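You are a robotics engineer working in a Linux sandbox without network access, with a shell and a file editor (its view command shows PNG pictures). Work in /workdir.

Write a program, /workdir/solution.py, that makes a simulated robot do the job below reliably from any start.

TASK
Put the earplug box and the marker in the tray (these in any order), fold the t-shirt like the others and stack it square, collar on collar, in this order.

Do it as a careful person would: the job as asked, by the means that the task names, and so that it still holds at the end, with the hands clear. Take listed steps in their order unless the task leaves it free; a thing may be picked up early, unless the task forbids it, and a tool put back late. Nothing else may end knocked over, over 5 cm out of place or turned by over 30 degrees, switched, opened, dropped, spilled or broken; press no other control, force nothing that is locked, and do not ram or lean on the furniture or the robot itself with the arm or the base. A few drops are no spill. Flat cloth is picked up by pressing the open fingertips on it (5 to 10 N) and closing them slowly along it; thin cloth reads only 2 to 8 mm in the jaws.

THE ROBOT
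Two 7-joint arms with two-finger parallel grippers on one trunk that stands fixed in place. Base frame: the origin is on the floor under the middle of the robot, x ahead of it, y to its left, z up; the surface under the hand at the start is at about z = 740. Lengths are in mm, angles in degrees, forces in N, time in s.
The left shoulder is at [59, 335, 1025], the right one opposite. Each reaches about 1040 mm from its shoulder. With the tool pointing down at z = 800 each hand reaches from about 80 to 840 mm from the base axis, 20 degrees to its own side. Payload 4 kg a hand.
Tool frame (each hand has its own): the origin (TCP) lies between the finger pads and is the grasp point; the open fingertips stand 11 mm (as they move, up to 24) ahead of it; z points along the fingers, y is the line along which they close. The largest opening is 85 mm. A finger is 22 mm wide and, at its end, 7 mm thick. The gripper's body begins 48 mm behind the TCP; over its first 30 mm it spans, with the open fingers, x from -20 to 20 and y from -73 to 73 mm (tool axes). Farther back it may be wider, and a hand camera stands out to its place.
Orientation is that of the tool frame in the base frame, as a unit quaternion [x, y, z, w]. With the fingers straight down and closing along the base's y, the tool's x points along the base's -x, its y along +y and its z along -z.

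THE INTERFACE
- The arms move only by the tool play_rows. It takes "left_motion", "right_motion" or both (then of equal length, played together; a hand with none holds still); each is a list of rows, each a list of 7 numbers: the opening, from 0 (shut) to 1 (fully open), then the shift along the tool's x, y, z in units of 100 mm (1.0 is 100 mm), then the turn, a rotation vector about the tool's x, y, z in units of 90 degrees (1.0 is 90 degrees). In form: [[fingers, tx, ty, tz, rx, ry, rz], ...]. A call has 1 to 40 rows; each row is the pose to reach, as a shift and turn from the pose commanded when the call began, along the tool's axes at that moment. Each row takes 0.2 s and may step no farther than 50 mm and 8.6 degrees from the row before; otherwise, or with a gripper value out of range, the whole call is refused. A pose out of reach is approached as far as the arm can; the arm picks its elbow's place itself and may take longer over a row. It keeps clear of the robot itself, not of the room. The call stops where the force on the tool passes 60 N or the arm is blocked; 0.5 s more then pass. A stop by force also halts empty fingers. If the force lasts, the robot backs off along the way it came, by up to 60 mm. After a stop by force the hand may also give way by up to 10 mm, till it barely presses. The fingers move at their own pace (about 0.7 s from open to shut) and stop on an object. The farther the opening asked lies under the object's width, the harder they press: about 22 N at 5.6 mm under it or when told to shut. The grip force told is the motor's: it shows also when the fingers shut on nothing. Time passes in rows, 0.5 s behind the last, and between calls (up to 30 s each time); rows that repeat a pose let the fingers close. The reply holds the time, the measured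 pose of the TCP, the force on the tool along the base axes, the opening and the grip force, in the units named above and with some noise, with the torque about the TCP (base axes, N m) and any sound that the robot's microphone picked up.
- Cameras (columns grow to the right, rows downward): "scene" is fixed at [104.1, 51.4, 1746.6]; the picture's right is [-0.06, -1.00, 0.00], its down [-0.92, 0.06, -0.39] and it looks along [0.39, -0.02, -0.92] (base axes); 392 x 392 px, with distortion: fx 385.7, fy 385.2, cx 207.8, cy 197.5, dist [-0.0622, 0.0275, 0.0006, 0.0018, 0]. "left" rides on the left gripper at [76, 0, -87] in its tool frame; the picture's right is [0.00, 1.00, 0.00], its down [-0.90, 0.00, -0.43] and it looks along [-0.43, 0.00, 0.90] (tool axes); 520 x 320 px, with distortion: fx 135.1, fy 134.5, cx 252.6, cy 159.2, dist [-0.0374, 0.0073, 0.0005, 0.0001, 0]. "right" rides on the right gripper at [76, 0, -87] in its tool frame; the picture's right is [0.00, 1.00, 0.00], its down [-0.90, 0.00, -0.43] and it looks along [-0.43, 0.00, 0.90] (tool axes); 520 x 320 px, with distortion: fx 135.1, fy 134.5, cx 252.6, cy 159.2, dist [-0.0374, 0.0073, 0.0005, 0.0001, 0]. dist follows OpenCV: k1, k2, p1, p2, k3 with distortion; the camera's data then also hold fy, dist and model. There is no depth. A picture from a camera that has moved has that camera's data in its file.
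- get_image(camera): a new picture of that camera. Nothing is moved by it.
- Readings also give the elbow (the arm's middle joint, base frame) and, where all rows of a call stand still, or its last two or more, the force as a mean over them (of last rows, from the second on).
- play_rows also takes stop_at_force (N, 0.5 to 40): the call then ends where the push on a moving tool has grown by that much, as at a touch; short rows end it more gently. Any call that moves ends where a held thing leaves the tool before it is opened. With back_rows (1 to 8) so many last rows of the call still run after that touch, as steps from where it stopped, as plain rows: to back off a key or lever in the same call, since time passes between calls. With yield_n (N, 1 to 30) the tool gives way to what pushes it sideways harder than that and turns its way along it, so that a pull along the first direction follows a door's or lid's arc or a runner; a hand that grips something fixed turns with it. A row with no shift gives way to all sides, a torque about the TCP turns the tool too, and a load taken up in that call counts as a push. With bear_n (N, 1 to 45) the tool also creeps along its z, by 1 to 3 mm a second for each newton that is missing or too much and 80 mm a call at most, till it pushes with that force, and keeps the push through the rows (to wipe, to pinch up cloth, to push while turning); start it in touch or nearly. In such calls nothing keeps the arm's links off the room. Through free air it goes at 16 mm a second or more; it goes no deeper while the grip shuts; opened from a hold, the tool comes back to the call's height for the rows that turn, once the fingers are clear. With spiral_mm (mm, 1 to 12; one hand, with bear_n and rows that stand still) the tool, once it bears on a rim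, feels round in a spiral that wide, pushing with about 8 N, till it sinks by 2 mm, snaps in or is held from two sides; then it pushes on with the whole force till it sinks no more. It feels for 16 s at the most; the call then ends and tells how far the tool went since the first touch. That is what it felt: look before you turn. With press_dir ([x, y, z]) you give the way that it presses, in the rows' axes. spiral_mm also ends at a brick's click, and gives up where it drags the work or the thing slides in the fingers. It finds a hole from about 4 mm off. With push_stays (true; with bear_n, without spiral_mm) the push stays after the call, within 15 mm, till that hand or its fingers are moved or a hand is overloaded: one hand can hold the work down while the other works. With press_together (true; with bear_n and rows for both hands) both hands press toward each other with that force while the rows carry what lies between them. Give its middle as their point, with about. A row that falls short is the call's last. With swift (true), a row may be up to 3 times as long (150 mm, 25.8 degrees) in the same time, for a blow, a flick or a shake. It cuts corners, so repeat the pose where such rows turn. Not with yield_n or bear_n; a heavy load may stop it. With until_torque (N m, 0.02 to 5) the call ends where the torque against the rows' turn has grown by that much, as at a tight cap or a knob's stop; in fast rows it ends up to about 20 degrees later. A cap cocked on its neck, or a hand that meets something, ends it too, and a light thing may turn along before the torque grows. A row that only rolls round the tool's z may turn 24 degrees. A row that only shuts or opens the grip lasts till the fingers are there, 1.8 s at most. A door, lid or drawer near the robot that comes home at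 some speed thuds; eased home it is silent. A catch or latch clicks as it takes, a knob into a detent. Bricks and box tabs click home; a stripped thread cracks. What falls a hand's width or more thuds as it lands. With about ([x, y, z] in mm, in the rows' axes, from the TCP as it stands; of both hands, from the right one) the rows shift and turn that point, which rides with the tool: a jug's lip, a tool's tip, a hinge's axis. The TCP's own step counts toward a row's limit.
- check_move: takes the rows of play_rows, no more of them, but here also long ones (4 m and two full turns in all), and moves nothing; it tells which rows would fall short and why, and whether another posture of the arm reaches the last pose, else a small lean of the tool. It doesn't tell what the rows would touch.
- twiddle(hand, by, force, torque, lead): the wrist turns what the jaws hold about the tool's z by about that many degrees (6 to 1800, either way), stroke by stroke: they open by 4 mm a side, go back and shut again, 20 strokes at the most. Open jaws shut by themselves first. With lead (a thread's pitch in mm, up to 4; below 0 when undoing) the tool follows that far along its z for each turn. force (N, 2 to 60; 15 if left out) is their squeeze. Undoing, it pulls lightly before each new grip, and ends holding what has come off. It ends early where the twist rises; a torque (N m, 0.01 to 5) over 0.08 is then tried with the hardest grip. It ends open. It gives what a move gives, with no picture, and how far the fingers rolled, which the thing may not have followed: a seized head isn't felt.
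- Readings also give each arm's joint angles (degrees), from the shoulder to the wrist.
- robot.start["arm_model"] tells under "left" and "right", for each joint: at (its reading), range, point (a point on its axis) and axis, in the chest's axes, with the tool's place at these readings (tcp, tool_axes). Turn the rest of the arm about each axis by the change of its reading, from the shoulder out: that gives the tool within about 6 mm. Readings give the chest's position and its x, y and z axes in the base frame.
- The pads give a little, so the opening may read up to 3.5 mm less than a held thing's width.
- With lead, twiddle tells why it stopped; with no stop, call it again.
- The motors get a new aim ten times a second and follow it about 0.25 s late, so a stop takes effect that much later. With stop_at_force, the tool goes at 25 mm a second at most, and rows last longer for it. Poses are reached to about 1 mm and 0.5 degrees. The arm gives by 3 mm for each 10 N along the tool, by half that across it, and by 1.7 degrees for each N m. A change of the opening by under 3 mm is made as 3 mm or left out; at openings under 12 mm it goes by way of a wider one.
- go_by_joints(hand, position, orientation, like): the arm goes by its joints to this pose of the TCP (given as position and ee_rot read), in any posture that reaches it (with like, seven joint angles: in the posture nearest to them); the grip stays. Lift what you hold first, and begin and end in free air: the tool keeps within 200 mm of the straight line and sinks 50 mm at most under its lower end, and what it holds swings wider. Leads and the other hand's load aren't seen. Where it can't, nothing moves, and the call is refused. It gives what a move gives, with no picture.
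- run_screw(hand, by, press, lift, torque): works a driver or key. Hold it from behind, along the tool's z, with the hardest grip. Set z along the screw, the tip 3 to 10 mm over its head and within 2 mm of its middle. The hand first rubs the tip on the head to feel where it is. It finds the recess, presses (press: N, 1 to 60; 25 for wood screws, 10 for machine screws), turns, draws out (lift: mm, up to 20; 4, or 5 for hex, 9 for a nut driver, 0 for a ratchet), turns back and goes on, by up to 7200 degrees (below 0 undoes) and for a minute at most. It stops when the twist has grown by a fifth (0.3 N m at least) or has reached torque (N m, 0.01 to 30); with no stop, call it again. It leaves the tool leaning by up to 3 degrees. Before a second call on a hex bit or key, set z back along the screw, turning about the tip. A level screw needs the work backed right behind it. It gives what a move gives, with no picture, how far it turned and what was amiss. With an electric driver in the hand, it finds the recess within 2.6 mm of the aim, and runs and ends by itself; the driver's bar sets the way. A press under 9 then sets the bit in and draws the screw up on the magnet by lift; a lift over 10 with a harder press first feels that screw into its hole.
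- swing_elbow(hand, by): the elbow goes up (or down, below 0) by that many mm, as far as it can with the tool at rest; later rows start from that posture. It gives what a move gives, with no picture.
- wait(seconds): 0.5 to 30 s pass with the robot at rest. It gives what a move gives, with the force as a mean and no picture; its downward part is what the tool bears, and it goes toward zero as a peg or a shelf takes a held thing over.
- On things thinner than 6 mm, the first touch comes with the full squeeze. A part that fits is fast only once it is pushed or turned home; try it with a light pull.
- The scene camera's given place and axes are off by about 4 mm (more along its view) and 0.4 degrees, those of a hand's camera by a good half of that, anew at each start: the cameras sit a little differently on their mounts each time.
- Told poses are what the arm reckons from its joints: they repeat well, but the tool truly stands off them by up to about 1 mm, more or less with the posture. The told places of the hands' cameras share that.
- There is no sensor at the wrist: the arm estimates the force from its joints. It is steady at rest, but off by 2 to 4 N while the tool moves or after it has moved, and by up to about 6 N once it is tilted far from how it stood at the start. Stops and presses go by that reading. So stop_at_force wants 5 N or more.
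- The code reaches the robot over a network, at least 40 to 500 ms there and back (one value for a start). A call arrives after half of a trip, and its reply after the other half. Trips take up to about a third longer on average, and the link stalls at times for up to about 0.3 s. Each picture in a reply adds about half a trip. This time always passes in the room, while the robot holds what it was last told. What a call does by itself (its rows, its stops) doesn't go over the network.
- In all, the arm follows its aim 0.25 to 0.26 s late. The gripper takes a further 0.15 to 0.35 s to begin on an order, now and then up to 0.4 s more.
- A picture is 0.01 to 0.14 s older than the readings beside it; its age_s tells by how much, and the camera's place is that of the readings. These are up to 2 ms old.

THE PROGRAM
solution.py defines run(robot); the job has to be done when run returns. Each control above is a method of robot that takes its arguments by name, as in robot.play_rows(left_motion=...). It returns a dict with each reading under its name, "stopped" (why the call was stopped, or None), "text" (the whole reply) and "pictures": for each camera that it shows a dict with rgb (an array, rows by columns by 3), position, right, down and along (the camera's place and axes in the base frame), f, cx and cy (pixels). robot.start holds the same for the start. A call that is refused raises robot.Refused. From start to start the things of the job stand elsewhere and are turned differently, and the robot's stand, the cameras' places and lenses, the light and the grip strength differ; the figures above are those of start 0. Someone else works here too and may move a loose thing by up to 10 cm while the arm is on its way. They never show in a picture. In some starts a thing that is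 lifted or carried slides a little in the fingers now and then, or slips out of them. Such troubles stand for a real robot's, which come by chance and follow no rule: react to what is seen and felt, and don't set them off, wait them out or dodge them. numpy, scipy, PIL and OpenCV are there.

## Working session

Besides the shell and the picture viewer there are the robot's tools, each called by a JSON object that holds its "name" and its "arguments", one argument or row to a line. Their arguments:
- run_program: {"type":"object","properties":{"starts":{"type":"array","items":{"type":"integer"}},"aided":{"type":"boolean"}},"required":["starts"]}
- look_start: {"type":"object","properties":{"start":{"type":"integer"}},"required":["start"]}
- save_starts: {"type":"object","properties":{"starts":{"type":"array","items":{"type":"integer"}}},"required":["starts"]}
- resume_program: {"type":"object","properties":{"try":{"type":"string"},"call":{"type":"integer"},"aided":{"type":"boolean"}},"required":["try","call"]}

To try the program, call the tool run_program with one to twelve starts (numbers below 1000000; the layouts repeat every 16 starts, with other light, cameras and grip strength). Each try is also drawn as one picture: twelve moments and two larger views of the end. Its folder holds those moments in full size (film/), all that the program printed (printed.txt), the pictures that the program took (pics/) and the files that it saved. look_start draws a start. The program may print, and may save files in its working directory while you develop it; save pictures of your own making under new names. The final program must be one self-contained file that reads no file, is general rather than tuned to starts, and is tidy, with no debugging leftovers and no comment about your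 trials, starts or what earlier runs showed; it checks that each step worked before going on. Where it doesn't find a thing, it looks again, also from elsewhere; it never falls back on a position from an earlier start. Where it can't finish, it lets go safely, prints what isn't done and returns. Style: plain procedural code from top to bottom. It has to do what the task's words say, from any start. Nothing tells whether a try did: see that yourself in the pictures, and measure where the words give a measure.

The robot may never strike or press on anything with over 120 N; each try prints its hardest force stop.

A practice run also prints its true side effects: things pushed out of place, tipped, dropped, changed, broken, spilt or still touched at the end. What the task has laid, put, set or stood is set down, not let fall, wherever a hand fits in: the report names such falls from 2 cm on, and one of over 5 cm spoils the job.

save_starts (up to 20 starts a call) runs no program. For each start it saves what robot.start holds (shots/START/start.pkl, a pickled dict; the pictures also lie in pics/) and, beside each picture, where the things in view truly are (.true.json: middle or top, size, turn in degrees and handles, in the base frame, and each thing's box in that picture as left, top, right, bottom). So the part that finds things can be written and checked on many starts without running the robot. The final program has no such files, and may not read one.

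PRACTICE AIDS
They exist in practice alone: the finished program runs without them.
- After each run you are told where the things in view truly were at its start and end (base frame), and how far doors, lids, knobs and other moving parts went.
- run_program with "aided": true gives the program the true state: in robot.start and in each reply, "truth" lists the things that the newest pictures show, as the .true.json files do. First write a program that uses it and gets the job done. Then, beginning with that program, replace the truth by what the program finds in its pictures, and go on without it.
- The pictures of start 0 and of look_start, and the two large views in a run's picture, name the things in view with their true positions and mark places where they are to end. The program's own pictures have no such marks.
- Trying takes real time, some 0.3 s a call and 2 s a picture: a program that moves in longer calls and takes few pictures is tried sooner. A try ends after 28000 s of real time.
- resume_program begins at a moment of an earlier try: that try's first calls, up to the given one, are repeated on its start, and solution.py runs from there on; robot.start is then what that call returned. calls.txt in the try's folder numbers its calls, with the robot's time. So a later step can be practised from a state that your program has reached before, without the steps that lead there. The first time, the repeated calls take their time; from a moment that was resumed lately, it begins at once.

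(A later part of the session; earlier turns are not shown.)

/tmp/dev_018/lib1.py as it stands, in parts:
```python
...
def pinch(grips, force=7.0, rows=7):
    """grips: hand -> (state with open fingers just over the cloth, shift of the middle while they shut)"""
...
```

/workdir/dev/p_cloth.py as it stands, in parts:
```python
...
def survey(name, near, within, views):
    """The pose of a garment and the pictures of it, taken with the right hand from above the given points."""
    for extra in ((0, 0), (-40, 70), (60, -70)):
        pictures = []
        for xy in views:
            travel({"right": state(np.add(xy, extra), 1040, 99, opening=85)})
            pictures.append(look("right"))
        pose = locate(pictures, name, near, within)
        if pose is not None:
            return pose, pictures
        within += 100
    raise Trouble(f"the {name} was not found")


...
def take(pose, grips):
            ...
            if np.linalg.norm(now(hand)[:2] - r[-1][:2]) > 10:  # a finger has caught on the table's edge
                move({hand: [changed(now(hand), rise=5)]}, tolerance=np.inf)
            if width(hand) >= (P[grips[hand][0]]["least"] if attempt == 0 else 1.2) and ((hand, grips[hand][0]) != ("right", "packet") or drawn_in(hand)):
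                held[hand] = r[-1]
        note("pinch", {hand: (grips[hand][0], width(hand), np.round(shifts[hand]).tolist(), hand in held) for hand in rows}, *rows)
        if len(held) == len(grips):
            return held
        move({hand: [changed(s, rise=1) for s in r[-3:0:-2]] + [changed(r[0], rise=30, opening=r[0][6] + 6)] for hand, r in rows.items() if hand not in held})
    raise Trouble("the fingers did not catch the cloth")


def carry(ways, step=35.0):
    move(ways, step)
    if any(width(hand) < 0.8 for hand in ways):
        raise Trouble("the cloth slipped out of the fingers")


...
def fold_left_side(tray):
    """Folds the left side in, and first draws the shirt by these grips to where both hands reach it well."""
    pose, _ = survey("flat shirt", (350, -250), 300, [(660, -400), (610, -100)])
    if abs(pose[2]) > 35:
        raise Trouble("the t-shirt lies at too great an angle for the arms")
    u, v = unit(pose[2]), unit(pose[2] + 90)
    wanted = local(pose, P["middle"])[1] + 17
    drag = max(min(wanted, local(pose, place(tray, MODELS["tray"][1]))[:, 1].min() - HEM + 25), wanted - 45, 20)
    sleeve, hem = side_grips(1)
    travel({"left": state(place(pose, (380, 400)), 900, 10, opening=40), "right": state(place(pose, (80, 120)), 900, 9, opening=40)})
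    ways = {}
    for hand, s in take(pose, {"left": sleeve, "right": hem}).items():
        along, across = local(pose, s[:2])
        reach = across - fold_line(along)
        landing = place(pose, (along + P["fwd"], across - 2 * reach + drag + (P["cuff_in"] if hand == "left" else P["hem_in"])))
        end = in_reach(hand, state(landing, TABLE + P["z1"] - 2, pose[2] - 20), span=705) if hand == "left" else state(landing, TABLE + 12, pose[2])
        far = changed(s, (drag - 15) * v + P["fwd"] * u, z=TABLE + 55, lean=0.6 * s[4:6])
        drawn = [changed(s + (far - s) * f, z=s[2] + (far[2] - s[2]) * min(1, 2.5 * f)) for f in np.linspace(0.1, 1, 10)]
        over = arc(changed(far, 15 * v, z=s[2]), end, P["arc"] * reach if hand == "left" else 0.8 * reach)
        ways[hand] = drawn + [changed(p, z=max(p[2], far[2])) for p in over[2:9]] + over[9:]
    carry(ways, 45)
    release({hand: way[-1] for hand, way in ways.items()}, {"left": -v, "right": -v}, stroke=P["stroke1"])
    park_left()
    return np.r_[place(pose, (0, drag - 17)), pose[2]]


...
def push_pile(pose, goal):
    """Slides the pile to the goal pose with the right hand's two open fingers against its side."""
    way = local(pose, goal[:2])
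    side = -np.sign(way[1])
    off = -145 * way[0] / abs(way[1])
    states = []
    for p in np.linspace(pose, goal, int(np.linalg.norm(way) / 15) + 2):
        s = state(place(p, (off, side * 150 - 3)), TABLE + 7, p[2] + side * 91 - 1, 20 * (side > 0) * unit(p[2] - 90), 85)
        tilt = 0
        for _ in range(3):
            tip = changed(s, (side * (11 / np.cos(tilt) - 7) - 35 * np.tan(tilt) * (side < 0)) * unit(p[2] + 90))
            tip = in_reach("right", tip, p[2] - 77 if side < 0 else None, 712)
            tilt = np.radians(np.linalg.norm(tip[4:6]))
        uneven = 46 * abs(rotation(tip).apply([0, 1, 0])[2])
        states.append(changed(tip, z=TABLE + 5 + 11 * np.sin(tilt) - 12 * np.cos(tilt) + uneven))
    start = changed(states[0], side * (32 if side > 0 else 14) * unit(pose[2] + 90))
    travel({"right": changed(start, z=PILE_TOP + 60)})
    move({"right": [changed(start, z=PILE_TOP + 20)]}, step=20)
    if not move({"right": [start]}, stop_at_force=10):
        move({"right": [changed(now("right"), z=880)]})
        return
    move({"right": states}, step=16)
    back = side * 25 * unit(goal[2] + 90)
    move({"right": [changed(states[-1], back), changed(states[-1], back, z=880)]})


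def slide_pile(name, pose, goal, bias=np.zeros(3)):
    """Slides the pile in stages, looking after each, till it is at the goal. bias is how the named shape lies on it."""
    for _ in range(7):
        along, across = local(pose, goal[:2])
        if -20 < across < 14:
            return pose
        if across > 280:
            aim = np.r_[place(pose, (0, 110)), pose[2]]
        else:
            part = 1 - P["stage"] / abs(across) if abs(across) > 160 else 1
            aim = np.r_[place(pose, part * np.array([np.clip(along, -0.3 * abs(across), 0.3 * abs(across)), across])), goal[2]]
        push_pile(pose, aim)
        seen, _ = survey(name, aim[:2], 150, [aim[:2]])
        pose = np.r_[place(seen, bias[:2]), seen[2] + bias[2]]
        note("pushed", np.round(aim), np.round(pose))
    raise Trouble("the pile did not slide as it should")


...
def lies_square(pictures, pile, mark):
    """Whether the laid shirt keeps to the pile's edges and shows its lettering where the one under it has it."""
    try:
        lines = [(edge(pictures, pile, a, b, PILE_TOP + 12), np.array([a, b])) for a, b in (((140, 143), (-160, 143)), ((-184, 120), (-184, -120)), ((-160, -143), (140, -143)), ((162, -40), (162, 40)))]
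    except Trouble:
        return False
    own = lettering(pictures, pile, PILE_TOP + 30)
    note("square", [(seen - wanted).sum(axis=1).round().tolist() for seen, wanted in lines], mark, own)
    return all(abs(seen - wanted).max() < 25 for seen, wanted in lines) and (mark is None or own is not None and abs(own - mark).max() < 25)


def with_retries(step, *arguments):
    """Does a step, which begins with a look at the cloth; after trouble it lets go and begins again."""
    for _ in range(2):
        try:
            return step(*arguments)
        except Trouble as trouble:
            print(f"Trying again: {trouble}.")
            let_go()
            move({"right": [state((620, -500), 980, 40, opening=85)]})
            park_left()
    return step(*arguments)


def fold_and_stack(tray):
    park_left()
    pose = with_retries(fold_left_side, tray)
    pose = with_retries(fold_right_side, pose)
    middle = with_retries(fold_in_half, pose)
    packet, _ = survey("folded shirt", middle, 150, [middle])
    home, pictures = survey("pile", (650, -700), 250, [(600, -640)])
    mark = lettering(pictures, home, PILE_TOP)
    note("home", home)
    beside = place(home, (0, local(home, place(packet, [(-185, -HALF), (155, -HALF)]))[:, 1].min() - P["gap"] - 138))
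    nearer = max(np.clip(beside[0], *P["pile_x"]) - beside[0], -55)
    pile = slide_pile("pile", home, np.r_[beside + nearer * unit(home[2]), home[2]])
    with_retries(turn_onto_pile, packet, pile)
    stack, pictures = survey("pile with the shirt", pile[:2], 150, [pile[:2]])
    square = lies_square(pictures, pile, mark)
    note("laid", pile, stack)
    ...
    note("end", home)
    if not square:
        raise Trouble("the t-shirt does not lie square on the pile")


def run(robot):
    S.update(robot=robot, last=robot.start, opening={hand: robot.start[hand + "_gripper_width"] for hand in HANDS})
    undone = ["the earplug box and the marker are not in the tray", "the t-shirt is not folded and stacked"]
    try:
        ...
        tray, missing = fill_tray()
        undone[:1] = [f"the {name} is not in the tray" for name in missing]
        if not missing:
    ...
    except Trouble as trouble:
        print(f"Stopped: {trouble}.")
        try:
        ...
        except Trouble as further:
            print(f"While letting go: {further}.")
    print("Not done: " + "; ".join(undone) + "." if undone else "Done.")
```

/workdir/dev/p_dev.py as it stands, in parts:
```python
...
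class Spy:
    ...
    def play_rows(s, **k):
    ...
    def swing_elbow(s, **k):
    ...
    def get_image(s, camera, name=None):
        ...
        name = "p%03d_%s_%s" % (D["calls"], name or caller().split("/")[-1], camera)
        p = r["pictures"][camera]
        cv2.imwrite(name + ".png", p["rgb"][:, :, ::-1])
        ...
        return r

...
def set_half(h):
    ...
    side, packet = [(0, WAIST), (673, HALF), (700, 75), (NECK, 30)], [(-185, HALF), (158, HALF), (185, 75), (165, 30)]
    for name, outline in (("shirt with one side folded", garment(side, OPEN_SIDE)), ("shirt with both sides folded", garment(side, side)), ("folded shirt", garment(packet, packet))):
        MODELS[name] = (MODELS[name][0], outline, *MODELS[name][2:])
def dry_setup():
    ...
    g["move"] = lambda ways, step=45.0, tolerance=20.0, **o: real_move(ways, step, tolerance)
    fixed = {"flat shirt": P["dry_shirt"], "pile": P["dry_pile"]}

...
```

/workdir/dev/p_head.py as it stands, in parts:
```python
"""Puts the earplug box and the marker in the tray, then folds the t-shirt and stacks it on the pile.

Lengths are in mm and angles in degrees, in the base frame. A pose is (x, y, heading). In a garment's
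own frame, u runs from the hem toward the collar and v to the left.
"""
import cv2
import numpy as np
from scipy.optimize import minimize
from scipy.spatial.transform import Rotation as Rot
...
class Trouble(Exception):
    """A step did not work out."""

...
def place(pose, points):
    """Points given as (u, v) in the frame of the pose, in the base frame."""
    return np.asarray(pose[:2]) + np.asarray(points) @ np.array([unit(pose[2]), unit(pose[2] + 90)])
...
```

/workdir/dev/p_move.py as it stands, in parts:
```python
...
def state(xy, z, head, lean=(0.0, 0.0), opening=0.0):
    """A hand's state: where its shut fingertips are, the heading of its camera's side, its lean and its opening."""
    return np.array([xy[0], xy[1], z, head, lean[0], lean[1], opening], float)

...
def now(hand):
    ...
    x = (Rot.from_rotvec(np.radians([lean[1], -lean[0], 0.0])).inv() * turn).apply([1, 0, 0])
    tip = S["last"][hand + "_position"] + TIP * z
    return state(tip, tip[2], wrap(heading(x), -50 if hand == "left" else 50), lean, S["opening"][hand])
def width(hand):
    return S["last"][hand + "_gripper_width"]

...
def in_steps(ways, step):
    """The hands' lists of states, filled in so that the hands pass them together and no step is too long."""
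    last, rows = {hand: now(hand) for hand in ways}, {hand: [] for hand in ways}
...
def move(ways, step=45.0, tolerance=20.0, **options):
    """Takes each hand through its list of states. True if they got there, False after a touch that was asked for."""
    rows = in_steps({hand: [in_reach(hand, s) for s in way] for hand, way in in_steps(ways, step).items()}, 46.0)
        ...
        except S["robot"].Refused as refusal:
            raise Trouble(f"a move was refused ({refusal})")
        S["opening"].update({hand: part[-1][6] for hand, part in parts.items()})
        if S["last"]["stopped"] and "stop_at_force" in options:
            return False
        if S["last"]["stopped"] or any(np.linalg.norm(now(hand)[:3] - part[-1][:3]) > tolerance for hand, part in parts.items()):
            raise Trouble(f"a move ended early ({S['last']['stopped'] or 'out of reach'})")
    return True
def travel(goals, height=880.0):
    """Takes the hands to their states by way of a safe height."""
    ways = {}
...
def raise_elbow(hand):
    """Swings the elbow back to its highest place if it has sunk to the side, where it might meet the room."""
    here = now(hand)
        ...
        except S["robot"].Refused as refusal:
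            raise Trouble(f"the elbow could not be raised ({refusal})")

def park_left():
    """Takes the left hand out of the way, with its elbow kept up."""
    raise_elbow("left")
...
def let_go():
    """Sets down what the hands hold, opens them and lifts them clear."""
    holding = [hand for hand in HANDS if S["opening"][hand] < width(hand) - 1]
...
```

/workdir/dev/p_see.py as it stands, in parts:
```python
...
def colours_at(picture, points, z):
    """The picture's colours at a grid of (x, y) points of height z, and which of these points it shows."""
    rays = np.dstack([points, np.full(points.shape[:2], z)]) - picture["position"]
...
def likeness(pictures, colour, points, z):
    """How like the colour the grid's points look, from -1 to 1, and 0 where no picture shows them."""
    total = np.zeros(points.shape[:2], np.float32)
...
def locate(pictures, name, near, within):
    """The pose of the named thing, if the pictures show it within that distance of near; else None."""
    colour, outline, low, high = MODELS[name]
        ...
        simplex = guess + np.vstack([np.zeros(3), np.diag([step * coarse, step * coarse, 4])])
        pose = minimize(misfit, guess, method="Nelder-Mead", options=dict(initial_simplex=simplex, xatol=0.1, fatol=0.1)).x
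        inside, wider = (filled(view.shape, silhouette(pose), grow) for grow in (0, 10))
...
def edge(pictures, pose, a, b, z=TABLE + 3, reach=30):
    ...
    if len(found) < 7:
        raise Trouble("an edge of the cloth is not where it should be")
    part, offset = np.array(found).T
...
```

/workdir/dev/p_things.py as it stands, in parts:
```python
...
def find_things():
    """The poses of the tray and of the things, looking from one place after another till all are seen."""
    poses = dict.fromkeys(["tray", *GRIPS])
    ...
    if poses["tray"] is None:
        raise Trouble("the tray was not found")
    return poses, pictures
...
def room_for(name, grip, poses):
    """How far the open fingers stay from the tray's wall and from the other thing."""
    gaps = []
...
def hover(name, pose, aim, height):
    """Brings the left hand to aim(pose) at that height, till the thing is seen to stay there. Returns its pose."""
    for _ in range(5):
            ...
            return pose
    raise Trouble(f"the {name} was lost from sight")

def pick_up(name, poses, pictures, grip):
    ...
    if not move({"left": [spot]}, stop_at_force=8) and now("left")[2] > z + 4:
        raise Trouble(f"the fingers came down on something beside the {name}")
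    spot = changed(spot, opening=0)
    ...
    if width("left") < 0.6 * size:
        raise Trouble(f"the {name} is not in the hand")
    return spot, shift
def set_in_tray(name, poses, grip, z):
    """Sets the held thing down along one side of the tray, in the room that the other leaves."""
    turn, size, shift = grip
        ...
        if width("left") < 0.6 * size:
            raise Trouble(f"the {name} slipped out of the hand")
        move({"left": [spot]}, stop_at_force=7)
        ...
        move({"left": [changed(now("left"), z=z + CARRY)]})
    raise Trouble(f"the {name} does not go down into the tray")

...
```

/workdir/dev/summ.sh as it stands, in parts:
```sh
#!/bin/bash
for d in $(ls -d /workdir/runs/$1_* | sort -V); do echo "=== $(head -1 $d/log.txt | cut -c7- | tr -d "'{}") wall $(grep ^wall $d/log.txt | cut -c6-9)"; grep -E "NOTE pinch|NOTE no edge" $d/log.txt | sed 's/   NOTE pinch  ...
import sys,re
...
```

View /tmp/s.png

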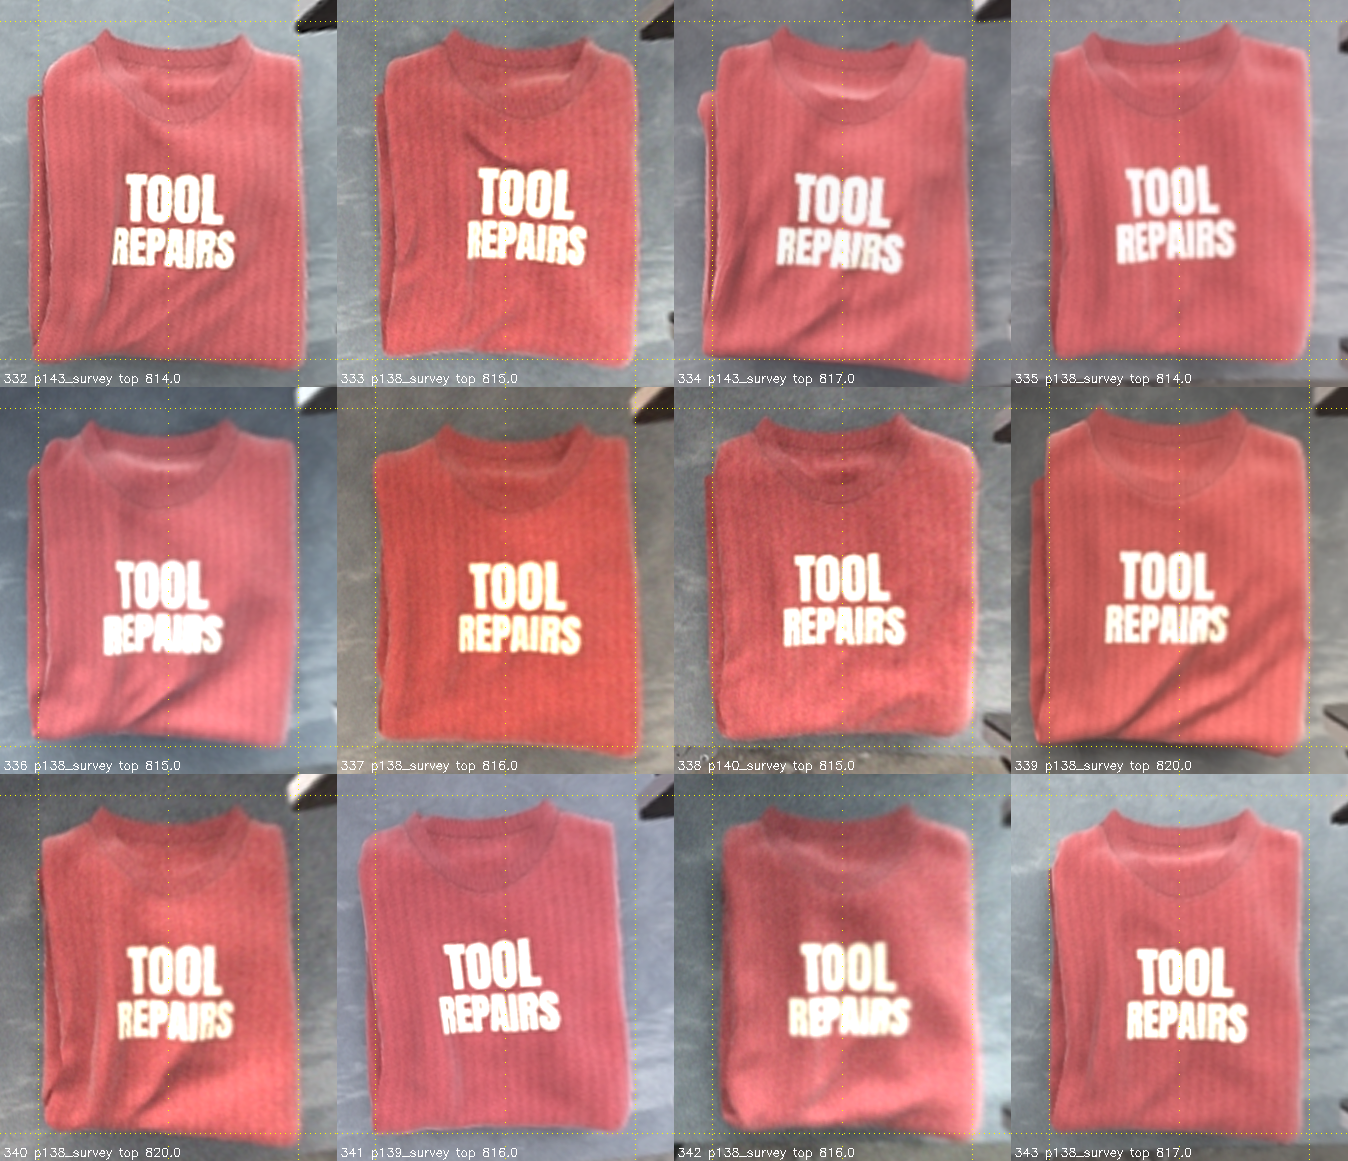

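```bash
cd /workdir && for d in runs/01[146]_*; do echo $(basename $d) $(head -1 $d/log.txt | cut -c7- | tr -d "'{}") $(grep "NOTE pinch.*packet" $d/log.txt | sed 's/   NOTE pinch //; s/[{}()'"'"',]//g' | cut -c1-60); done | grep -i "packet" | cut -c1-230; cat runs/016_start2{00,02,14}/printed.txt; python3 dev/frame.py 022 4 survey -4 757 1.15
```

```text
014_start1 1 left: packet 6.8 left: packet 8.4 right: packet 8.1 right: packet 7.8
014_start10 10 arc: 0.92, side2: 45, apart: 14, hem: bite: 24, packet: bite: 55, most: 26, force: 16 left: packet 7.6 left: packet 7.9 right: packet 8.2 right: packet 8.9
014_start13 13 sleeve: force: 12, hem: out: 14, packet: out: 20 left: packet 6.7 left: packet 7.5 right: packet 8.1 right: packet 7.5
014_start14 14 side2: 45, apart: 14, spread: 10, z3: 16, stroke3: 70 left: packet 6.9 left: packet 8.2 right: packet 6.9 right: packet 7.6
014_start3 3 sleeve: bite: 46, hem: most: 20, side2: 45, apart: 14, packet: most: 26 left: packet 7.1 left: packet 6.8 right: packet 8.4 right: packet 8.4
014_start4 4 at_cuff: 45, hem: most: 20, side2: 60, apart: 14, packet: bite: 55 left: packet 9.1 left: packet 9.1 right: packet 8.0 right: packet 8.7
014_start5 5 sleeve: bite: 28, spread: 10, packet: bite: 30 left: packet 8.3 left: packet 6.7 right: packet 7.7 right: packet 7.2
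014_start7 7 at_cuff: 45, sleeve: bite: 46, hem: force: 14, packet: force: 16 left: packet 8.4 left: packet 8.0 right: packet 6.8
014_start8 8 sleeve: most: 0, hem: bite: 46, packet: most: 14, thick: 6 left: packet 7.5 left: packet 8.5 right: packet 7.1 right: packet 7.1
014_start9 9 arc: 0.65, spread: 16, packet: lift: 14, most: 26 left: packet 7.2
016_start201 201 packet: bite: 30, z1: 17, stroke1: 50 left: packet 7.2 [-0.0 2.0] right: packet 5.3 [0.0 -9.0]
016_start202 202 z3: 12, arc: 0.55 left: packet 6.3 [-0.0 9.0] right: packet 6.9 [0.0 0.0]
016_start203 203 packet: bite: 30, most: 10, z3: 12, at_cuff: 30 left: packet 8.0 [0.0 1.0] right: packet 6.5 [0.0 0.0]
016_start204 204 smooth: ((0, 60, 90, 19), (-90, 0, 180, 19)), z1: 17, stroke1: 50, z2: 14 left: packet 6.7 [-0.0 3.0] right: packet 8.3 [-1.0 -4.0]
016_start205 205 waist: 124, at_cuff: 30, z1: 17, stroke1: 50 left: packet 8.1 [0.0 12.0] right: packet 6.4 [0.0 3.0]
016_start206 206 skew: 14, arc: 0.55, sleeve: bite: 26 left: packet 8.7 [0.0 5.0] right: packet 8.1 [-0.0 -4.0]
016_start207 207 stretch: 9, sleeve: bite: 26, spread: 5 left: packet 8.0 [0.0 6.0] right: packet 8.0 [-1.0 -8.0]
016_start208 208 nu: 18, fu: 65, cuff_in: -2 left: packet 8.3 [0.0 18.0] right: packet 6.8 [-2.0 11.0]
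016_start210 210 pull: 10, over: 12, cuff_in: 14 left: packet 6.8 [0.0 11.0] right: packet 8.2 [0.0 1.0]
016_start211 211 packet: bite: 34, most: 0, hem: most: 0, sleeve: most: 0 left: packet 6.8 [0.0 14.0] right: packet 7.2 [0.0 7.0]
016_start214 214 bow: 35, stretch: 0, hem: bite: 30 left: packet 6.7 [0.0 7.0] right: packet 8.0 [-0.0 -1.0]
Trying again: a move ended early (out of reach).
Stopped: a move ended early (out of reach).
Not done: the t-shirt is not folded and stacked.
Trying again: the tray was lost from sight.
Done.
Trying again: the earplug box was lost from sight.
Trying again: the earplug box was lost from sight.
Done.
```

View /tmp/s.png

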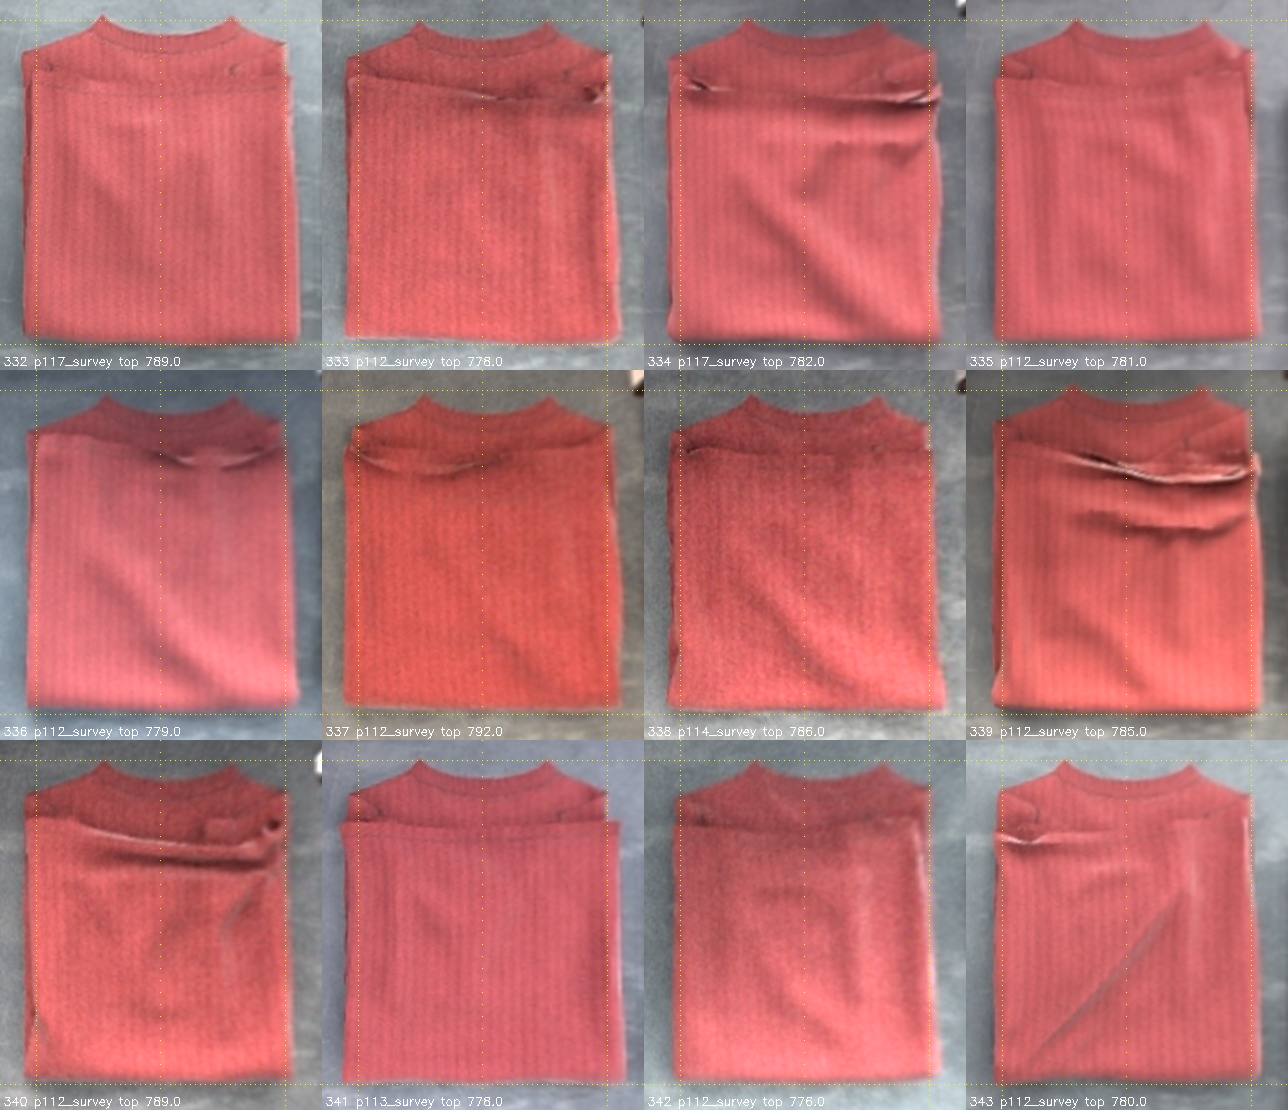

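```bash
cd /workdir && cp -r dev /tmp/dev_022 && mkdir -p fin && cat > fin/final.py <<'EOF'
"""Puts the earplug box and the marker in the tray, then folds the t-shirt and stacks it on the pile.

The t-shirt lies front down. Its sides are folded in and its hem is folded up; then both hands turn it over onto the
pile. As the pile lies beyond the left hand's reach, it is slid nearer for this and afterwards slid back.

Lengths are in mm and angles in degrees, in the base frame. A pose is (x, y, heading). In a garment's own frame,
u runs from the hem toward the collar and v to the left.
"""
from collections import namedtuple

import cv2
import numpy as np
from scipy.optimize import minimize
from scipy.spatial.transform import Rotation as Rot

HANDS = ("left", "right")
SHOULDER = {"left": np.array([59.0, 335.0, 1025.0]), "right": np.array([59.0, -335.0, 1025.0])}
UPPER_ARM, FOREARM = 420.8, 314.4
TIP = 23.0  # the shut fingertips stand this far ahead of the TCP
WRIST = 309.5 + TIP  # and this far ahead of the wrist's centre
TABLE = 740.0
PILE_TOP = TABLE + 39
PILE_HALF = 143.0  # half the width of the folded shirts

HEM, NECK = 249.0, 680.0  # half the hem's width, and from the hem to the neck
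HALF, WAIST = 158.0, 140.0  # half the width between the side folds, at the shoulders and at the hem
CUFF_LOW, CUFF_TOP, SHOULDER_TIP = np.array([(397.0, 298.0), (535.0, 385.0), (648.0, 212.0)])
OPEN_SIDE = [(0, HEM), (420, HEM), CUFF_LOW, CUFF_TOP, SHOULDER_TIP, (700, 75), (NECK, 30)]
FOLDED_SIDE = [(0, WAIST), (673, HALF), (700, 75), (NECK, 30)]
PACKET_SIDE = [(-185, HALF), (158, HALF), (185, 75), (165, 30)]
PILE_SIDE = [(-179, 138), (146, 138), (168, 78), (152, 35)]
STACK_SIDE = [(-182, PILE_HALF), (153, PILE_HALF), (180, 75), (160, 30)]

S = {}  # the robot, its last reply and the openings last asked for


class Trouble(Exception):
    """A step did not work out."""


# ---------------------------------------------------------------- geometry

def unit(angle):
    return np.array([np.cos(np.radians(angle)), np.sin(np.radians(angle))])


def heading(vector):
    return float(np.degrees(np.arctan2(vector[1], vector[0])))


def wrap(angle, centre, period=360.0):
    return (angle - centre + period / 2) % period - period / 2 + centre


def axes(pose):
    return np.array([unit(pose[2]), unit(pose[2] + 90)])


def place(pose, points):
    """Points given as (u, v) in the frame of the pose, in the base frame."""
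    return np.asarray(pose[:2]) + np.asarray(points) @ axes(pose)


def local(pose, points):
    """Points given in the base frame, as (u, v) in the frame of the pose."""
    return (np.asarray(points) - pose[:2]) @ axes(pose).T


def moved(pose, shift, turn=0.0):
    return np.r_[place(pose, shift), pose[2] + turn]


def rectangle(length, breadth):
    return np.array([(-1, -1), (1, -1), (1, 1), (-1, 1)]) * (length / 2, breadth / 2)


def garment(left, right):
    return np.array([(u, -v) for u, v in right] + [(u, v) for u, v in left[::-1]], float)


# ---------------------------------------------------------------- seeing

Model = namedtuple("Model", "colour outline low high")  # the outline reaches from the height low to the height high
MODELS = {
    "earplug box": Model("pink", rectangle(55, 40), TABLE, TABLE + 22),
    "marker": Model("bright", rectangle(120, 15), TABLE + 7, TABLE + 11),
    "tray": Model("blue", rectangle(160, 110), TABLE + 26, TABLE + 30),
    "flat shirt": Model("red", garment(OPEN_SIDE, OPEN_SIDE), TABLE + 2, TABLE + 2),
    "shirt with one side folded": Model("red", garment(FOLDED_SIDE, OPEN_SIDE), TABLE + 3, TABLE + 3),
    "shirt with both sides folded": Model("red", garment(FOLDED_SIDE, FOLDED_SIDE), TABLE + 6, TABLE + 6),
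    "folded shirt": Model("red", garment(PACKET_SIDE, PACKET_SIDE), TABLE + 12, TABLE + 12),
    "pile": Model("red", garment(PILE_SIDE, PILE_SIDE), TABLE + 30, TABLE + 30),
    "pile with the shirt": Model("red", garment(STACK_SIDE, STACK_SIDE), TABLE + 45, TABLE + 45),
}


def look(hand):
    picture = S["robot"].get_image(camera=hand)["pictures"][hand]
    return dict(picture, opening=width(hand))


def colours_at(picture, points, z):
    """The picture's colours at a grid of (x, y) points of height z, and which of these points it shows."""
    rays = np.dstack([points, np.full(points.shape[:2], z)]) - picture["position"]
    depth = rays @ picture["along"]
    x, y = rays @ picture["right"] / np.maximum(depth, 1), rays @ picture["down"] / np.maximum(depth, 1)
    k1, k2, p1, p2, k3 = picture["dist"]
    r2 = x * x + y * y
    gain = 1 + r2 * (k1 + r2 * (k2 + r2 * k3))
    column = picture["cx"] + picture["f"] * (x * gain + 2 * p1 * x * y + p2 * (r2 + 2 * x * x))
    row = picture["cy"] + picture["fy"] * (y * gain + p1 * (r2 + 2 * y * y) + 2 * p2 * x * y)
    rows, columns = picture["rgb"].shape[:2]
    in_view = (depth > 1) & (r2 < 6) & (column > 0) & (column < columns - 1) & (row > 0) & (row < rows - 1)
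    aside, below = abs(column - picture["cx"]) - 0.56 * picture["opening"], row - picture["cy"]
    off_the_fingers = (below < 9 + 0.65 * np.maximum(aside - 24, 0)) | ((aside < -9) & (below < 75))
    shown = in_view & off_the_fingers
    image = cv2.GaussianBlur(picture["rgb"].astype(np.float32), (0, 0), 0.6)
    column, row = (np.where(shown, a, 0).astype(np.float32) for a in (column, row))
    return cv2.remap(image, column, row, cv2.INTER_LINEAR), shown


def likeness(pictures, colour, points, z):
    """How like the colour the grid's points look, from -1 to 1, and 0 where no picture shows them."""
    total = np.zeros(points.shape[:2], np.float32)
    for picture in pictures:
        rgb, shown = colours_at(picture, points, z)
        r, g, b = cv2.split(rgb)
        if colour == "red":
            margin = np.minimum(0.72 * r - g, 1.22 * g + 6 - b) / (0.1 * r + 3)
        elif colour == "pink":
            pale = 0.3 * (255 - g) + 8
            margin = np.minimum(r - g - np.minimum(0.16 * r, pale), b - g - np.minimum(0.19 * g, pale)) / (0.06 * r + 3)
        elif colour == "blue":
            margin = np.minimum(0.66 * b - r, 0.88 * b - g) / (0.1 * b + 3)
        else:
            around = cv2.medianBlur(g.astype(np.uint8), 41).astype(np.float32)
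            margin = np.minimum(g - np.minimum(1.35 * around + 8, 225), np.minimum(g - 0.76 * r, 1.25 * r - b)) / 15
        total += np.clip(margin, -1, 1) * shown
    return np.clip(total, -1, 1)


def filled(shape, polygon, grow=0):
    mask = cv2.fillPoly(np.zeros(shape, np.uint8), [np.round(polygon).astype(np.int32)], 1)
    return cv2.dilate(mask, cv2.getStructuringElement(cv2.MORPH_ELLIPSE, (2 * grow + 1, 2 * grow + 1))) > 0


def without_holes(view, convex):
    """A likeness map with the insides of its blobs filled, so that print and shadows don't count against them."""
    blobs = cv2.findContours((view > 0).astype(np.uint8), cv2.RETR_EXTERNAL, cv2.CHAIN_APPROX_NONE)[0]
    if convex:
        blobs = [cv2.convexHull(blob) for blob in blobs]
    solid = cv2.erode(cv2.drawContours(np.zeros(view.shape, np.uint8), blobs, -1, 1, -1), np.ones((3, 3)))
    return np.where(solid > 0, abs(np.sign(view)), view)


def best_guesses(view, allowed, outline, turns):
    """The three best poses, in pixels, for the outline among the allowed places of a likeness map."""
    radius, guesses = int(np.linalg.norm(outline, axis=1).max()) + 5, []
    for turn in turns:
        polygon = place((radius, radius, turn), outline)
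        inside, wider = (filled((2 * radius + 1, 2 * radius + 1), polygon, grow) for grow in (0, 4))
        rim = wider & ~inside
        score = cv2.filter2D(view, -1, inside / inside.sum() - 0.5 * rim / rim.sum(), borderType=cv2.BORDER_CONSTANT)
        score[~allowed] = -9
        row, column = np.unravel_index(score.argmax(), score.shape)
        guesses.append((score[row, column], column, row, turn))
    return np.array(sorted(guesses)[-3:])[:, 1:]


def locate(pictures, name, near, within):
    """The pose of the named thing, if the pictures show it within that distance of near; else None."""
    colour, outline, low, high = MODELS[name]
    cloth = colour == "red"
    step, coarse, turns = (3.0, 4, range(-60, 61, 5)) if cloth else (1.5, 2, range(-90, 90, 10))
    z, eye = (low + high) / 2, pictures[0]["position"]
    extent = within + np.linalg.norm(outline, axis=1).max() + 60
    offsets = np.dstack(np.meshgrid(*[np.arange(-extent, extent, step)] * 2))
    origin = near + offsets[0, 0]
    view = without_holes(likeness(pictures, colour, near + offsets, z), convex=not cloth)
    sums = np.cumsum(view, axis=1) - view / 2

    def silhouette(pose):
        points = place(pose, outline)
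        if high > low:
            scales = [(eye[2] - z) / (eye[2] - level) for level in (low, high)]
            points = np.vstack([eye[:2] + (points - eye[:2]) * scale for scale in scales])
            points = cv2.convexHull(points.astype(np.float32), clockwise=False)[:, 0]
        return (points - origin) / step

    def misfit(pose):
        """Minus the likeness inside the silhouette, summed along its boundary."""
        corners = silhouette(pose)
        sides = np.roll(corners, -1, axis=0) - corners
        samples = (corners[:, None] + sides[:, None] * np.linspace(0.01, 0.99, 50)[:, None]).astype(np.float32)
        values = cv2.remap(sums, samples, None, cv2.INTER_LINEAR, borderMode=cv2.BORDER_REPLICATE)
        return -values.mean(axis=1) @ sides[:, 1]

    cell = step * coarse
    allowed = np.linalg.norm(offsets[::coarse, ::coarse], axis=2) <= within
    best, best_match = None, 0.85 if cloth else 0.55
    for guess in best_guesses(cv2.blur(view, (coarse, coarse))[::coarse, ::coarse], allowed, outline / cell, turns):
        simplex = np.r_[origin + cell * guess[:2], guess[2]] + np.vstack([np.zeros(3), np.diag([cell, cell, 4])])
        options = dict(initial_simplex=simplex, xatol=0.1, fatol=0.1)
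        pose = minimize(misfit, simplex[0], method="Nelder-Mead", options=options).x
        inside, wider = (filled(view.shape, silhouette(pose), grow) for grow in (0, 10))
        either = (inside & (view != 0)) | (wider & (view > 0))
        match = (inside & (view > 0)).sum() / max(either.sum(), 0.6 * inside.sum(), 1)
        if match > best_match:
            best, best_match = pose, match
    return best


def edge(pictures, pose, a, b, z, reach=30):
    """The two ends of the cloth's edge near the line from a to b, in the pose's frame. The cloth lies on its left."""
    a, b = np.array([a, b], float)
    out = unit(heading(b - a) - 90)
    along, across = np.linspace(0, 1, 21), np.arange(-reach - 5.0, reach + 6.0)
    red = likeness(pictures, "red", place(pose, a + along[:, None, None] * (b - a) + across[:, None] * out), z)
    found = []
    for part, profile in zip(along, red):
        steps = [i for i in range(5, len(across) - 6) if profile[i - 4:i + 1].min() > 0 > profile[i + 1:i + 6].max()]
        if steps:
            i = min(steps, key=lambda i: abs(across[i]))
            found.append((part, across[i] + profile[i] / (profile[i] - profile[i + 1])))
    if len(found) < 7:
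        raise Trouble("an edge of the cloth is not where it should be")
    part, offset = np.array(found).T
    i, j = np.triu_indices(len(part), 3)
    slope = np.median((offset[j] - offset[i]) / (part[j] - part[i]))
    start = np.median(offset - slope * part)
    return np.array([a + start * out, b + (start + slope) * out])


# ---------------------------------------------------------------- moving

def state(xy, z, head, lean=(0.0, 0.0), opening=0.0):
    """A hand's state: where its shut fingertips are, the heading of its camera's side, its lean and its opening.
    The lean is the angle of the fingers from straight down, as a vector that points their way."""
    return np.array([xy[0], xy[1], z, head, lean[0], lean[1], opening], float)


def changed(s, shift=(0.0, 0.0), rise=0.0, z=None, lean=None, opening=None):
    return state(s[:2] + shift, s[2] + rise if z is None else z, s[3], s[4:6] if lean is None else lean,
                 s[6] if opening is None else opening)


def swing(lean):
    return Rot.from_rotvec(np.radians([lean[1], -lean[0], 0.0]))


def rotation(s):
    return swing(s[4:6]) * Rot.from_euler("z", s[3], degrees=True) * Rot.from_quat([1, 0, 0, 0])


def pointing(s):
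    return rotation(s).apply([0, 0, 1])


def to_wrist(hand, s):
    """The vector from the shoulder to the wrist's centre."""
    return s[:3] - WRIST * pointing(s) - SHOULDER[hand]


def from_shoulder(hand, xy):
    return heading(xy - SHOULDER[hand][:2])


def now(hand):
    turn = Rot.from_quat(S["last"][hand + "_ee_rot"])
    z = turn.apply([0, 0, 1])
    lean = np.degrees(np.arccos(np.clip(-z[2], -1, 1))) * unit(heading(z))
    head = heading((swing(lean).inv() * turn).apply([1, 0, 0]))
    tip = S["last"][hand + "_position"] + TIP * z
    return state(tip, tip[2], wrap(head, -50 if hand == "left" else 50), lean, S["opening"][hand])


def width(hand):
    return S["last"][hand + "_gripper_width"]


def in_reach(hand, s, toward=None, span=724.0):
    """The state, leaned (away from the shoulder, or toward a heading) just enough for the wrist to lie within span
    of the shoulder and not to bend too far."""
    s = np.array(s, float)
    way = unit(from_shoulder(hand, s[:2]) if toward is None else toward)
    while np.linalg.norm(s[4:6]) < 90:
        arm = to_wrist(hand, s)
        length = np.linalg.norm(arm)
        if length <= span:
            arm /= length
            down = arm[2] * arm - [0, 0, 1]
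            cosine = min(1.0, (FOREARM ** 2 + length ** 2 - UPPER_ARM ** 2) / (2 * FOREARM * length))
            forearm = cosine * arm + np.sqrt(1 - cosine ** 2) * down / np.linalg.norm(down)
            if forearm @ pointing(s) > np.cos(np.radians(102)):
                break
        s[4:6] += 0.5 * way
    return s


def in_steps(ways, step):
    """The hands' lists of states, filled in so that the hands pass them together and no step is too long."""
    last, rows = {hand: now(hand) for hand in ways}, {hand: [] for hand in ways}
    for k in range(max(len(way) for way in ways.values())):
        goal = {hand: way[min(k, len(way) - 1)] for hand, way in ways.items()}
        count = 1
        for hand in ways:
            change = goal[hand] - last[hand]
            roll, tilt = abs(change[3]), np.linalg.norm(change[4:6])
            turn = np.hypot(roll, tilt) + 0.3 * min(roll, tilt)
            count = max(count, int(np.ceil(np.linalg.norm(change[:3]) / step)), int(np.ceil(turn / 8.2)))
        for hand in ways:
            rows[hand] += list(np.linspace(last[hand], goal[hand], count + 1)[1:])
        last = goal
    return rows


def as_row(hand, s):
    back = Rot.from_quat(S["last"][hand + "_ee_rot"]).inv()
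    shift = back.apply(s[:3] - TIP * pointing(s) - S["last"][hand + "_position"])
    return np.r_[np.clip(s[6] / 85, 0, 1), shift / 100, (back * rotation(s)).as_rotvec() / (np.pi / 2)].tolist()


def move(ways, step=45.0, tolerance=20.0, **options):
    """Takes each hand through its list of states. True if they got there, False after a touch that was asked for."""
    rows = in_steps({hand: [in_reach(hand, s) for s in way] for hand, way in in_steps(ways, step).items()}, 46.0)
    for first in range(0, max(len(way) for way in rows.values()), 40):
        parts = {hand: way[first:first + 40] for hand, way in rows.items()}
        motions = {hand + "_motion": [as_row(hand, s) for s in part] for hand, part in parts.items()}
        try:
            S["last"] = S["robot"].play_rows(**motions, **options)
        except S["robot"].Refused as refusal:
            raise Trouble(f"a move was refused ({refusal})")
        S["opening"].update({hand: part[-1][6] for hand, part in parts.items()})
        if S["last"]["stopped"] and "stop_at_force" in options:
            return False
        short = max(np.linalg.norm(now(hand)[:3] - part[-1][:3]) for hand, part in parts.items())
        if S["last"]["stopped"] or short > tolerance:
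            raise Trouble(f"a move ended early ({S['last']['stopped'] or 'out of reach'})")
    return True


def travel(goals, height=880.0):
    """Takes the hands to their states by way of a safe height."""
    ways = {}
    for hand, goal in goals.items():
        here = now(hand)
        ways[hand] = [changed(here, z=max(here[2], height)), changed(goal, z=max(goal[2], height)), goal]
    move(ways)


def raise_elbow(hand):
    """Swings the elbow back to its highest place if it has sunk to the side, where it might meet the room."""
    arm = to_wrist(hand, now(hand))
    length = np.linalg.norm(arm)
    spread = np.arccos(min(1.0, (UPPER_ARM ** 2 + length ** 2 - FOREARM ** 2) / (2 * UPPER_ARM * length)))
    sunk = SHOULDER[hand][2] + UPPER_ARM * np.sin(np.arcsin(arm[2] / length) + spread) - S["last"][hand + "_elbow"][2]
    if sunk > 25:
        try:
            S["last"] = S["robot"].swing_elbow(hand=hand, by=float(sunk))
        except S["robot"].Refused as refusal:
            raise Trouble(f"the elbow could not be raised ({refusal})")


def park_left():
    """Takes the left hand out of the way, with its elbow kept up."""
    raise_elbow("left")
    travel({"left": state((400, 270), 930, -20, opening=85)})


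def let_go():
    """Sets down what the hands hold, opens them and lifts them clear."""
    holding = [hand for hand in HANDS if S["opening"][hand] < width(hand) - 1]
    if holding:
        move({hand: [changed(now(hand), z=min(now(hand)[2], PILE_TOP + 60))] for hand in holding}, 25, np.inf)
    for hand in holding:
        move({hand: [changed(now(hand), z=TABLE + 6)]}, 45, np.inf, stop_at_force=8)
        move({hand: [changed(now(hand), opening=min(85, width(hand) + 12))]}, 45, np.inf)
    move({hand: [changed(now(hand), z=max(now(hand)[2], 900))] for hand in HANDS}, 30, np.inf)


# ---------------------------------------------------------------- the earplug box and the marker

Grip = namedtuple("Grip", "turn size shift")  # the head against the thing's heading, its width there, the shift along it
GRIPS = {"marker": [Grip(0, 18, 0), Grip(0, 18, 22), Grip(0, 18, -22)], "earplug box": [Grip(90, 55, 0), Grip(0, 40, 0)]}
LEFT_VIEWS = [(480, 150), (600, 200), (430, -30), (400, 300), (650, -50)]
CARRY = 43.0  # how high a thing is carried


def find_things():
    """The poses of the tray and of the things, looking from one place after another till all are seen."""
    poses = dict.fromkeys(["tray", *GRIPS])
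    for xy in LEFT_VIEWS:
        travel({"left": state(xy, 1030, -180, opening=85)})
        raise_elbow("left")
        pictures = [look("left")]
        poses = {name: locate(pictures, name, xy, 400) if pose is None else pose for name, pose in poses.items()}
        if all(pose is not None for pose in poses.values()):
            break
    if poses["tray"] is None:
        raise Trouble("the tray was not found")
    return poses, pictures


def in_tray(name, poses):
    if poses[name] is None:
        return False
    return bool((abs(local(poses["tray"], place(poses[name], MODELS[name].outline))) < (82, 57)).all())


def finger_marks(pose, grip):
    """Points round the ends of the two open fingers, for a grip on a thing at that pose."""
    marks = [rectangle(22, grip.size + 18), rectangle(22, grip.size + 36), rectangle(0, grip.size + 36)]
    return place(moved(pose, (grip.shift, 0), grip.turn), np.vstack(marks))


def room_for(name, grip, poses):
    """How far the open fingers stay from the tray's wall and from the other thing."""
    gaps, marks = [], finger_marks(poses[name], grip).tolist()
    for other, pose in poses.items():
        if other != name and pose is not None:
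            outline = place(pose, MODELS[other].outline).astype(np.float32)
            inside = np.array([cv2.pointPolygonTest(outline, tuple(mark), True) for mark in marks])
            gaps.append(inside.min() if other == "tray" and inside.mean() > 0 else -inside.max())
    return min(gaps)


def handy(pose, grip):
    """The pose, or the same turned by a half turn, whichever suits the left wrist for that grip."""
    return np.r_[pose[:2], wrap(pose[2] + grip.turn, -110, 180) - grip.turn]


def hover(name, pose, aim, height):
    """Brings the left hand to aim(pose) at that height, till the thing is seen to stay there. Returns its pose."""
    for _ in range(5):
        move({"left": [changed(aim(pose), z=height)]}, step=35)
        before, pose = pose, locate([look("left")], name, pose[:2], 150)
        if pose is None:
            break
        pose[2] = wrap(pose[2], before[2], 180)
        if np.linalg.norm(pose[:2] - before[:2]) < 9 and abs(pose[2] - before[2]) < 7:
            return pose
    raise Trouble(f"the {name} was lost from sight")


def pick_up(name, poses, pictures, grip):
    """Takes the thing in the left hand. Returns the hand's state where it took it, and the grip as the hand has it."""
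    on_cloth = likeness(pictures, "red", finger_marks(poses[name], grip)[None, :4], TABLE).max() > 0
    on_tray = (abs(local(poses["tray"], poses[name][:2])) < (80, 55)).all()
    z = TABLE + (7.5 if on_cloth or on_tray else 3.5)
    thing = handy(poses[name], grip)
    grip = grip._replace(shift=grip.shift * np.cos(np.radians(thing[2] - poses[name][2])))

    def over_thing(pose):
        return state(place(pose, (grip.shift, 0)), z, pose[2] + grip.turn, opening=grip.size + 18)

    travel({"left": changed(over_thing(thing), z=880)})
    spot = over_thing(hover(name, thing, over_thing, TABLE + 75))
    move({"left": [changed(spot, z=TABLE + 45)]})
    if not move({"left": [spot]}, stop_at_force=8) and now("left")[2] > z + 4:
        raise Trouble(f"the fingers came down on something beside the {name}")
    spot = changed(spot, opening=0)
    move({"left": [spot]})
    move({"left": [changed(spot, rise=CARRY)]}, step=20)
    if width("left") < 0.6 * grip.size:
        raise Trouble(f"the {name} is not in the hand")
    return spot, grip


def set_in_tray(name, poses, grip, z):
    """Sets the held thing down along one side of the tray, in the room that the other leaves."""
    tray, across = handy(poses["tray"], grip), -20.0
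    for other in GRIPS:
        if other != name and in_tray(other, poses):
            taken = local(tray, place(poses[other], MODELS[other].outline))[:, 1]
            across = (taken.min() - 50) / 2 if taken.mean() > 0 else (taken.max() + 50) / 2

    def facing_tray(pose):
        return state(place(pose, -48 * unit(grip.turn)), z, pose[2] + grip.turn)

    tray = hover("tray", tray, facing_tray, z + CARRY)
    for inward in (0, 8, -8):
        spot = state(place(tray, (grip.shift, across - inward * np.sign(across))), z + 5, tray[2] + grip.turn)
        move({"left": [changed(spot, z=z + CARRY)]}, step=25)
        if width("left") < 0.6 * grip.size:
            raise Trouble(f"the {name} slipped out of the hand")
        move({"left": [spot]}, stop_at_force=7)
        if now("left")[2] < z + 19:
            move({"left": [changed(now("left"), opening=width("left") + 9)]})
            move({"left": [changed(now("left"), z=850)]}, step=30)
            return
        move({"left": [changed(now("left"), z=z + CARRY)]})
    raise Trouble(f"the {name} does not go down into the tray")


def put_in_tray(name, poses, pictures, attempt):
    grips = sorted(GRIPS[name], key=lambda grip: -min(room_for(name, grip, poses), 7))
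    spot, grip = pick_up(name, poses, pictures, grips[attempt // 2 % len(grips)])
    try:
        set_in_tray(name, poses, grip, spot[2])
    except Trouble:
        if width("left") > 0.6 * grip.size:  # take it back to where it lay
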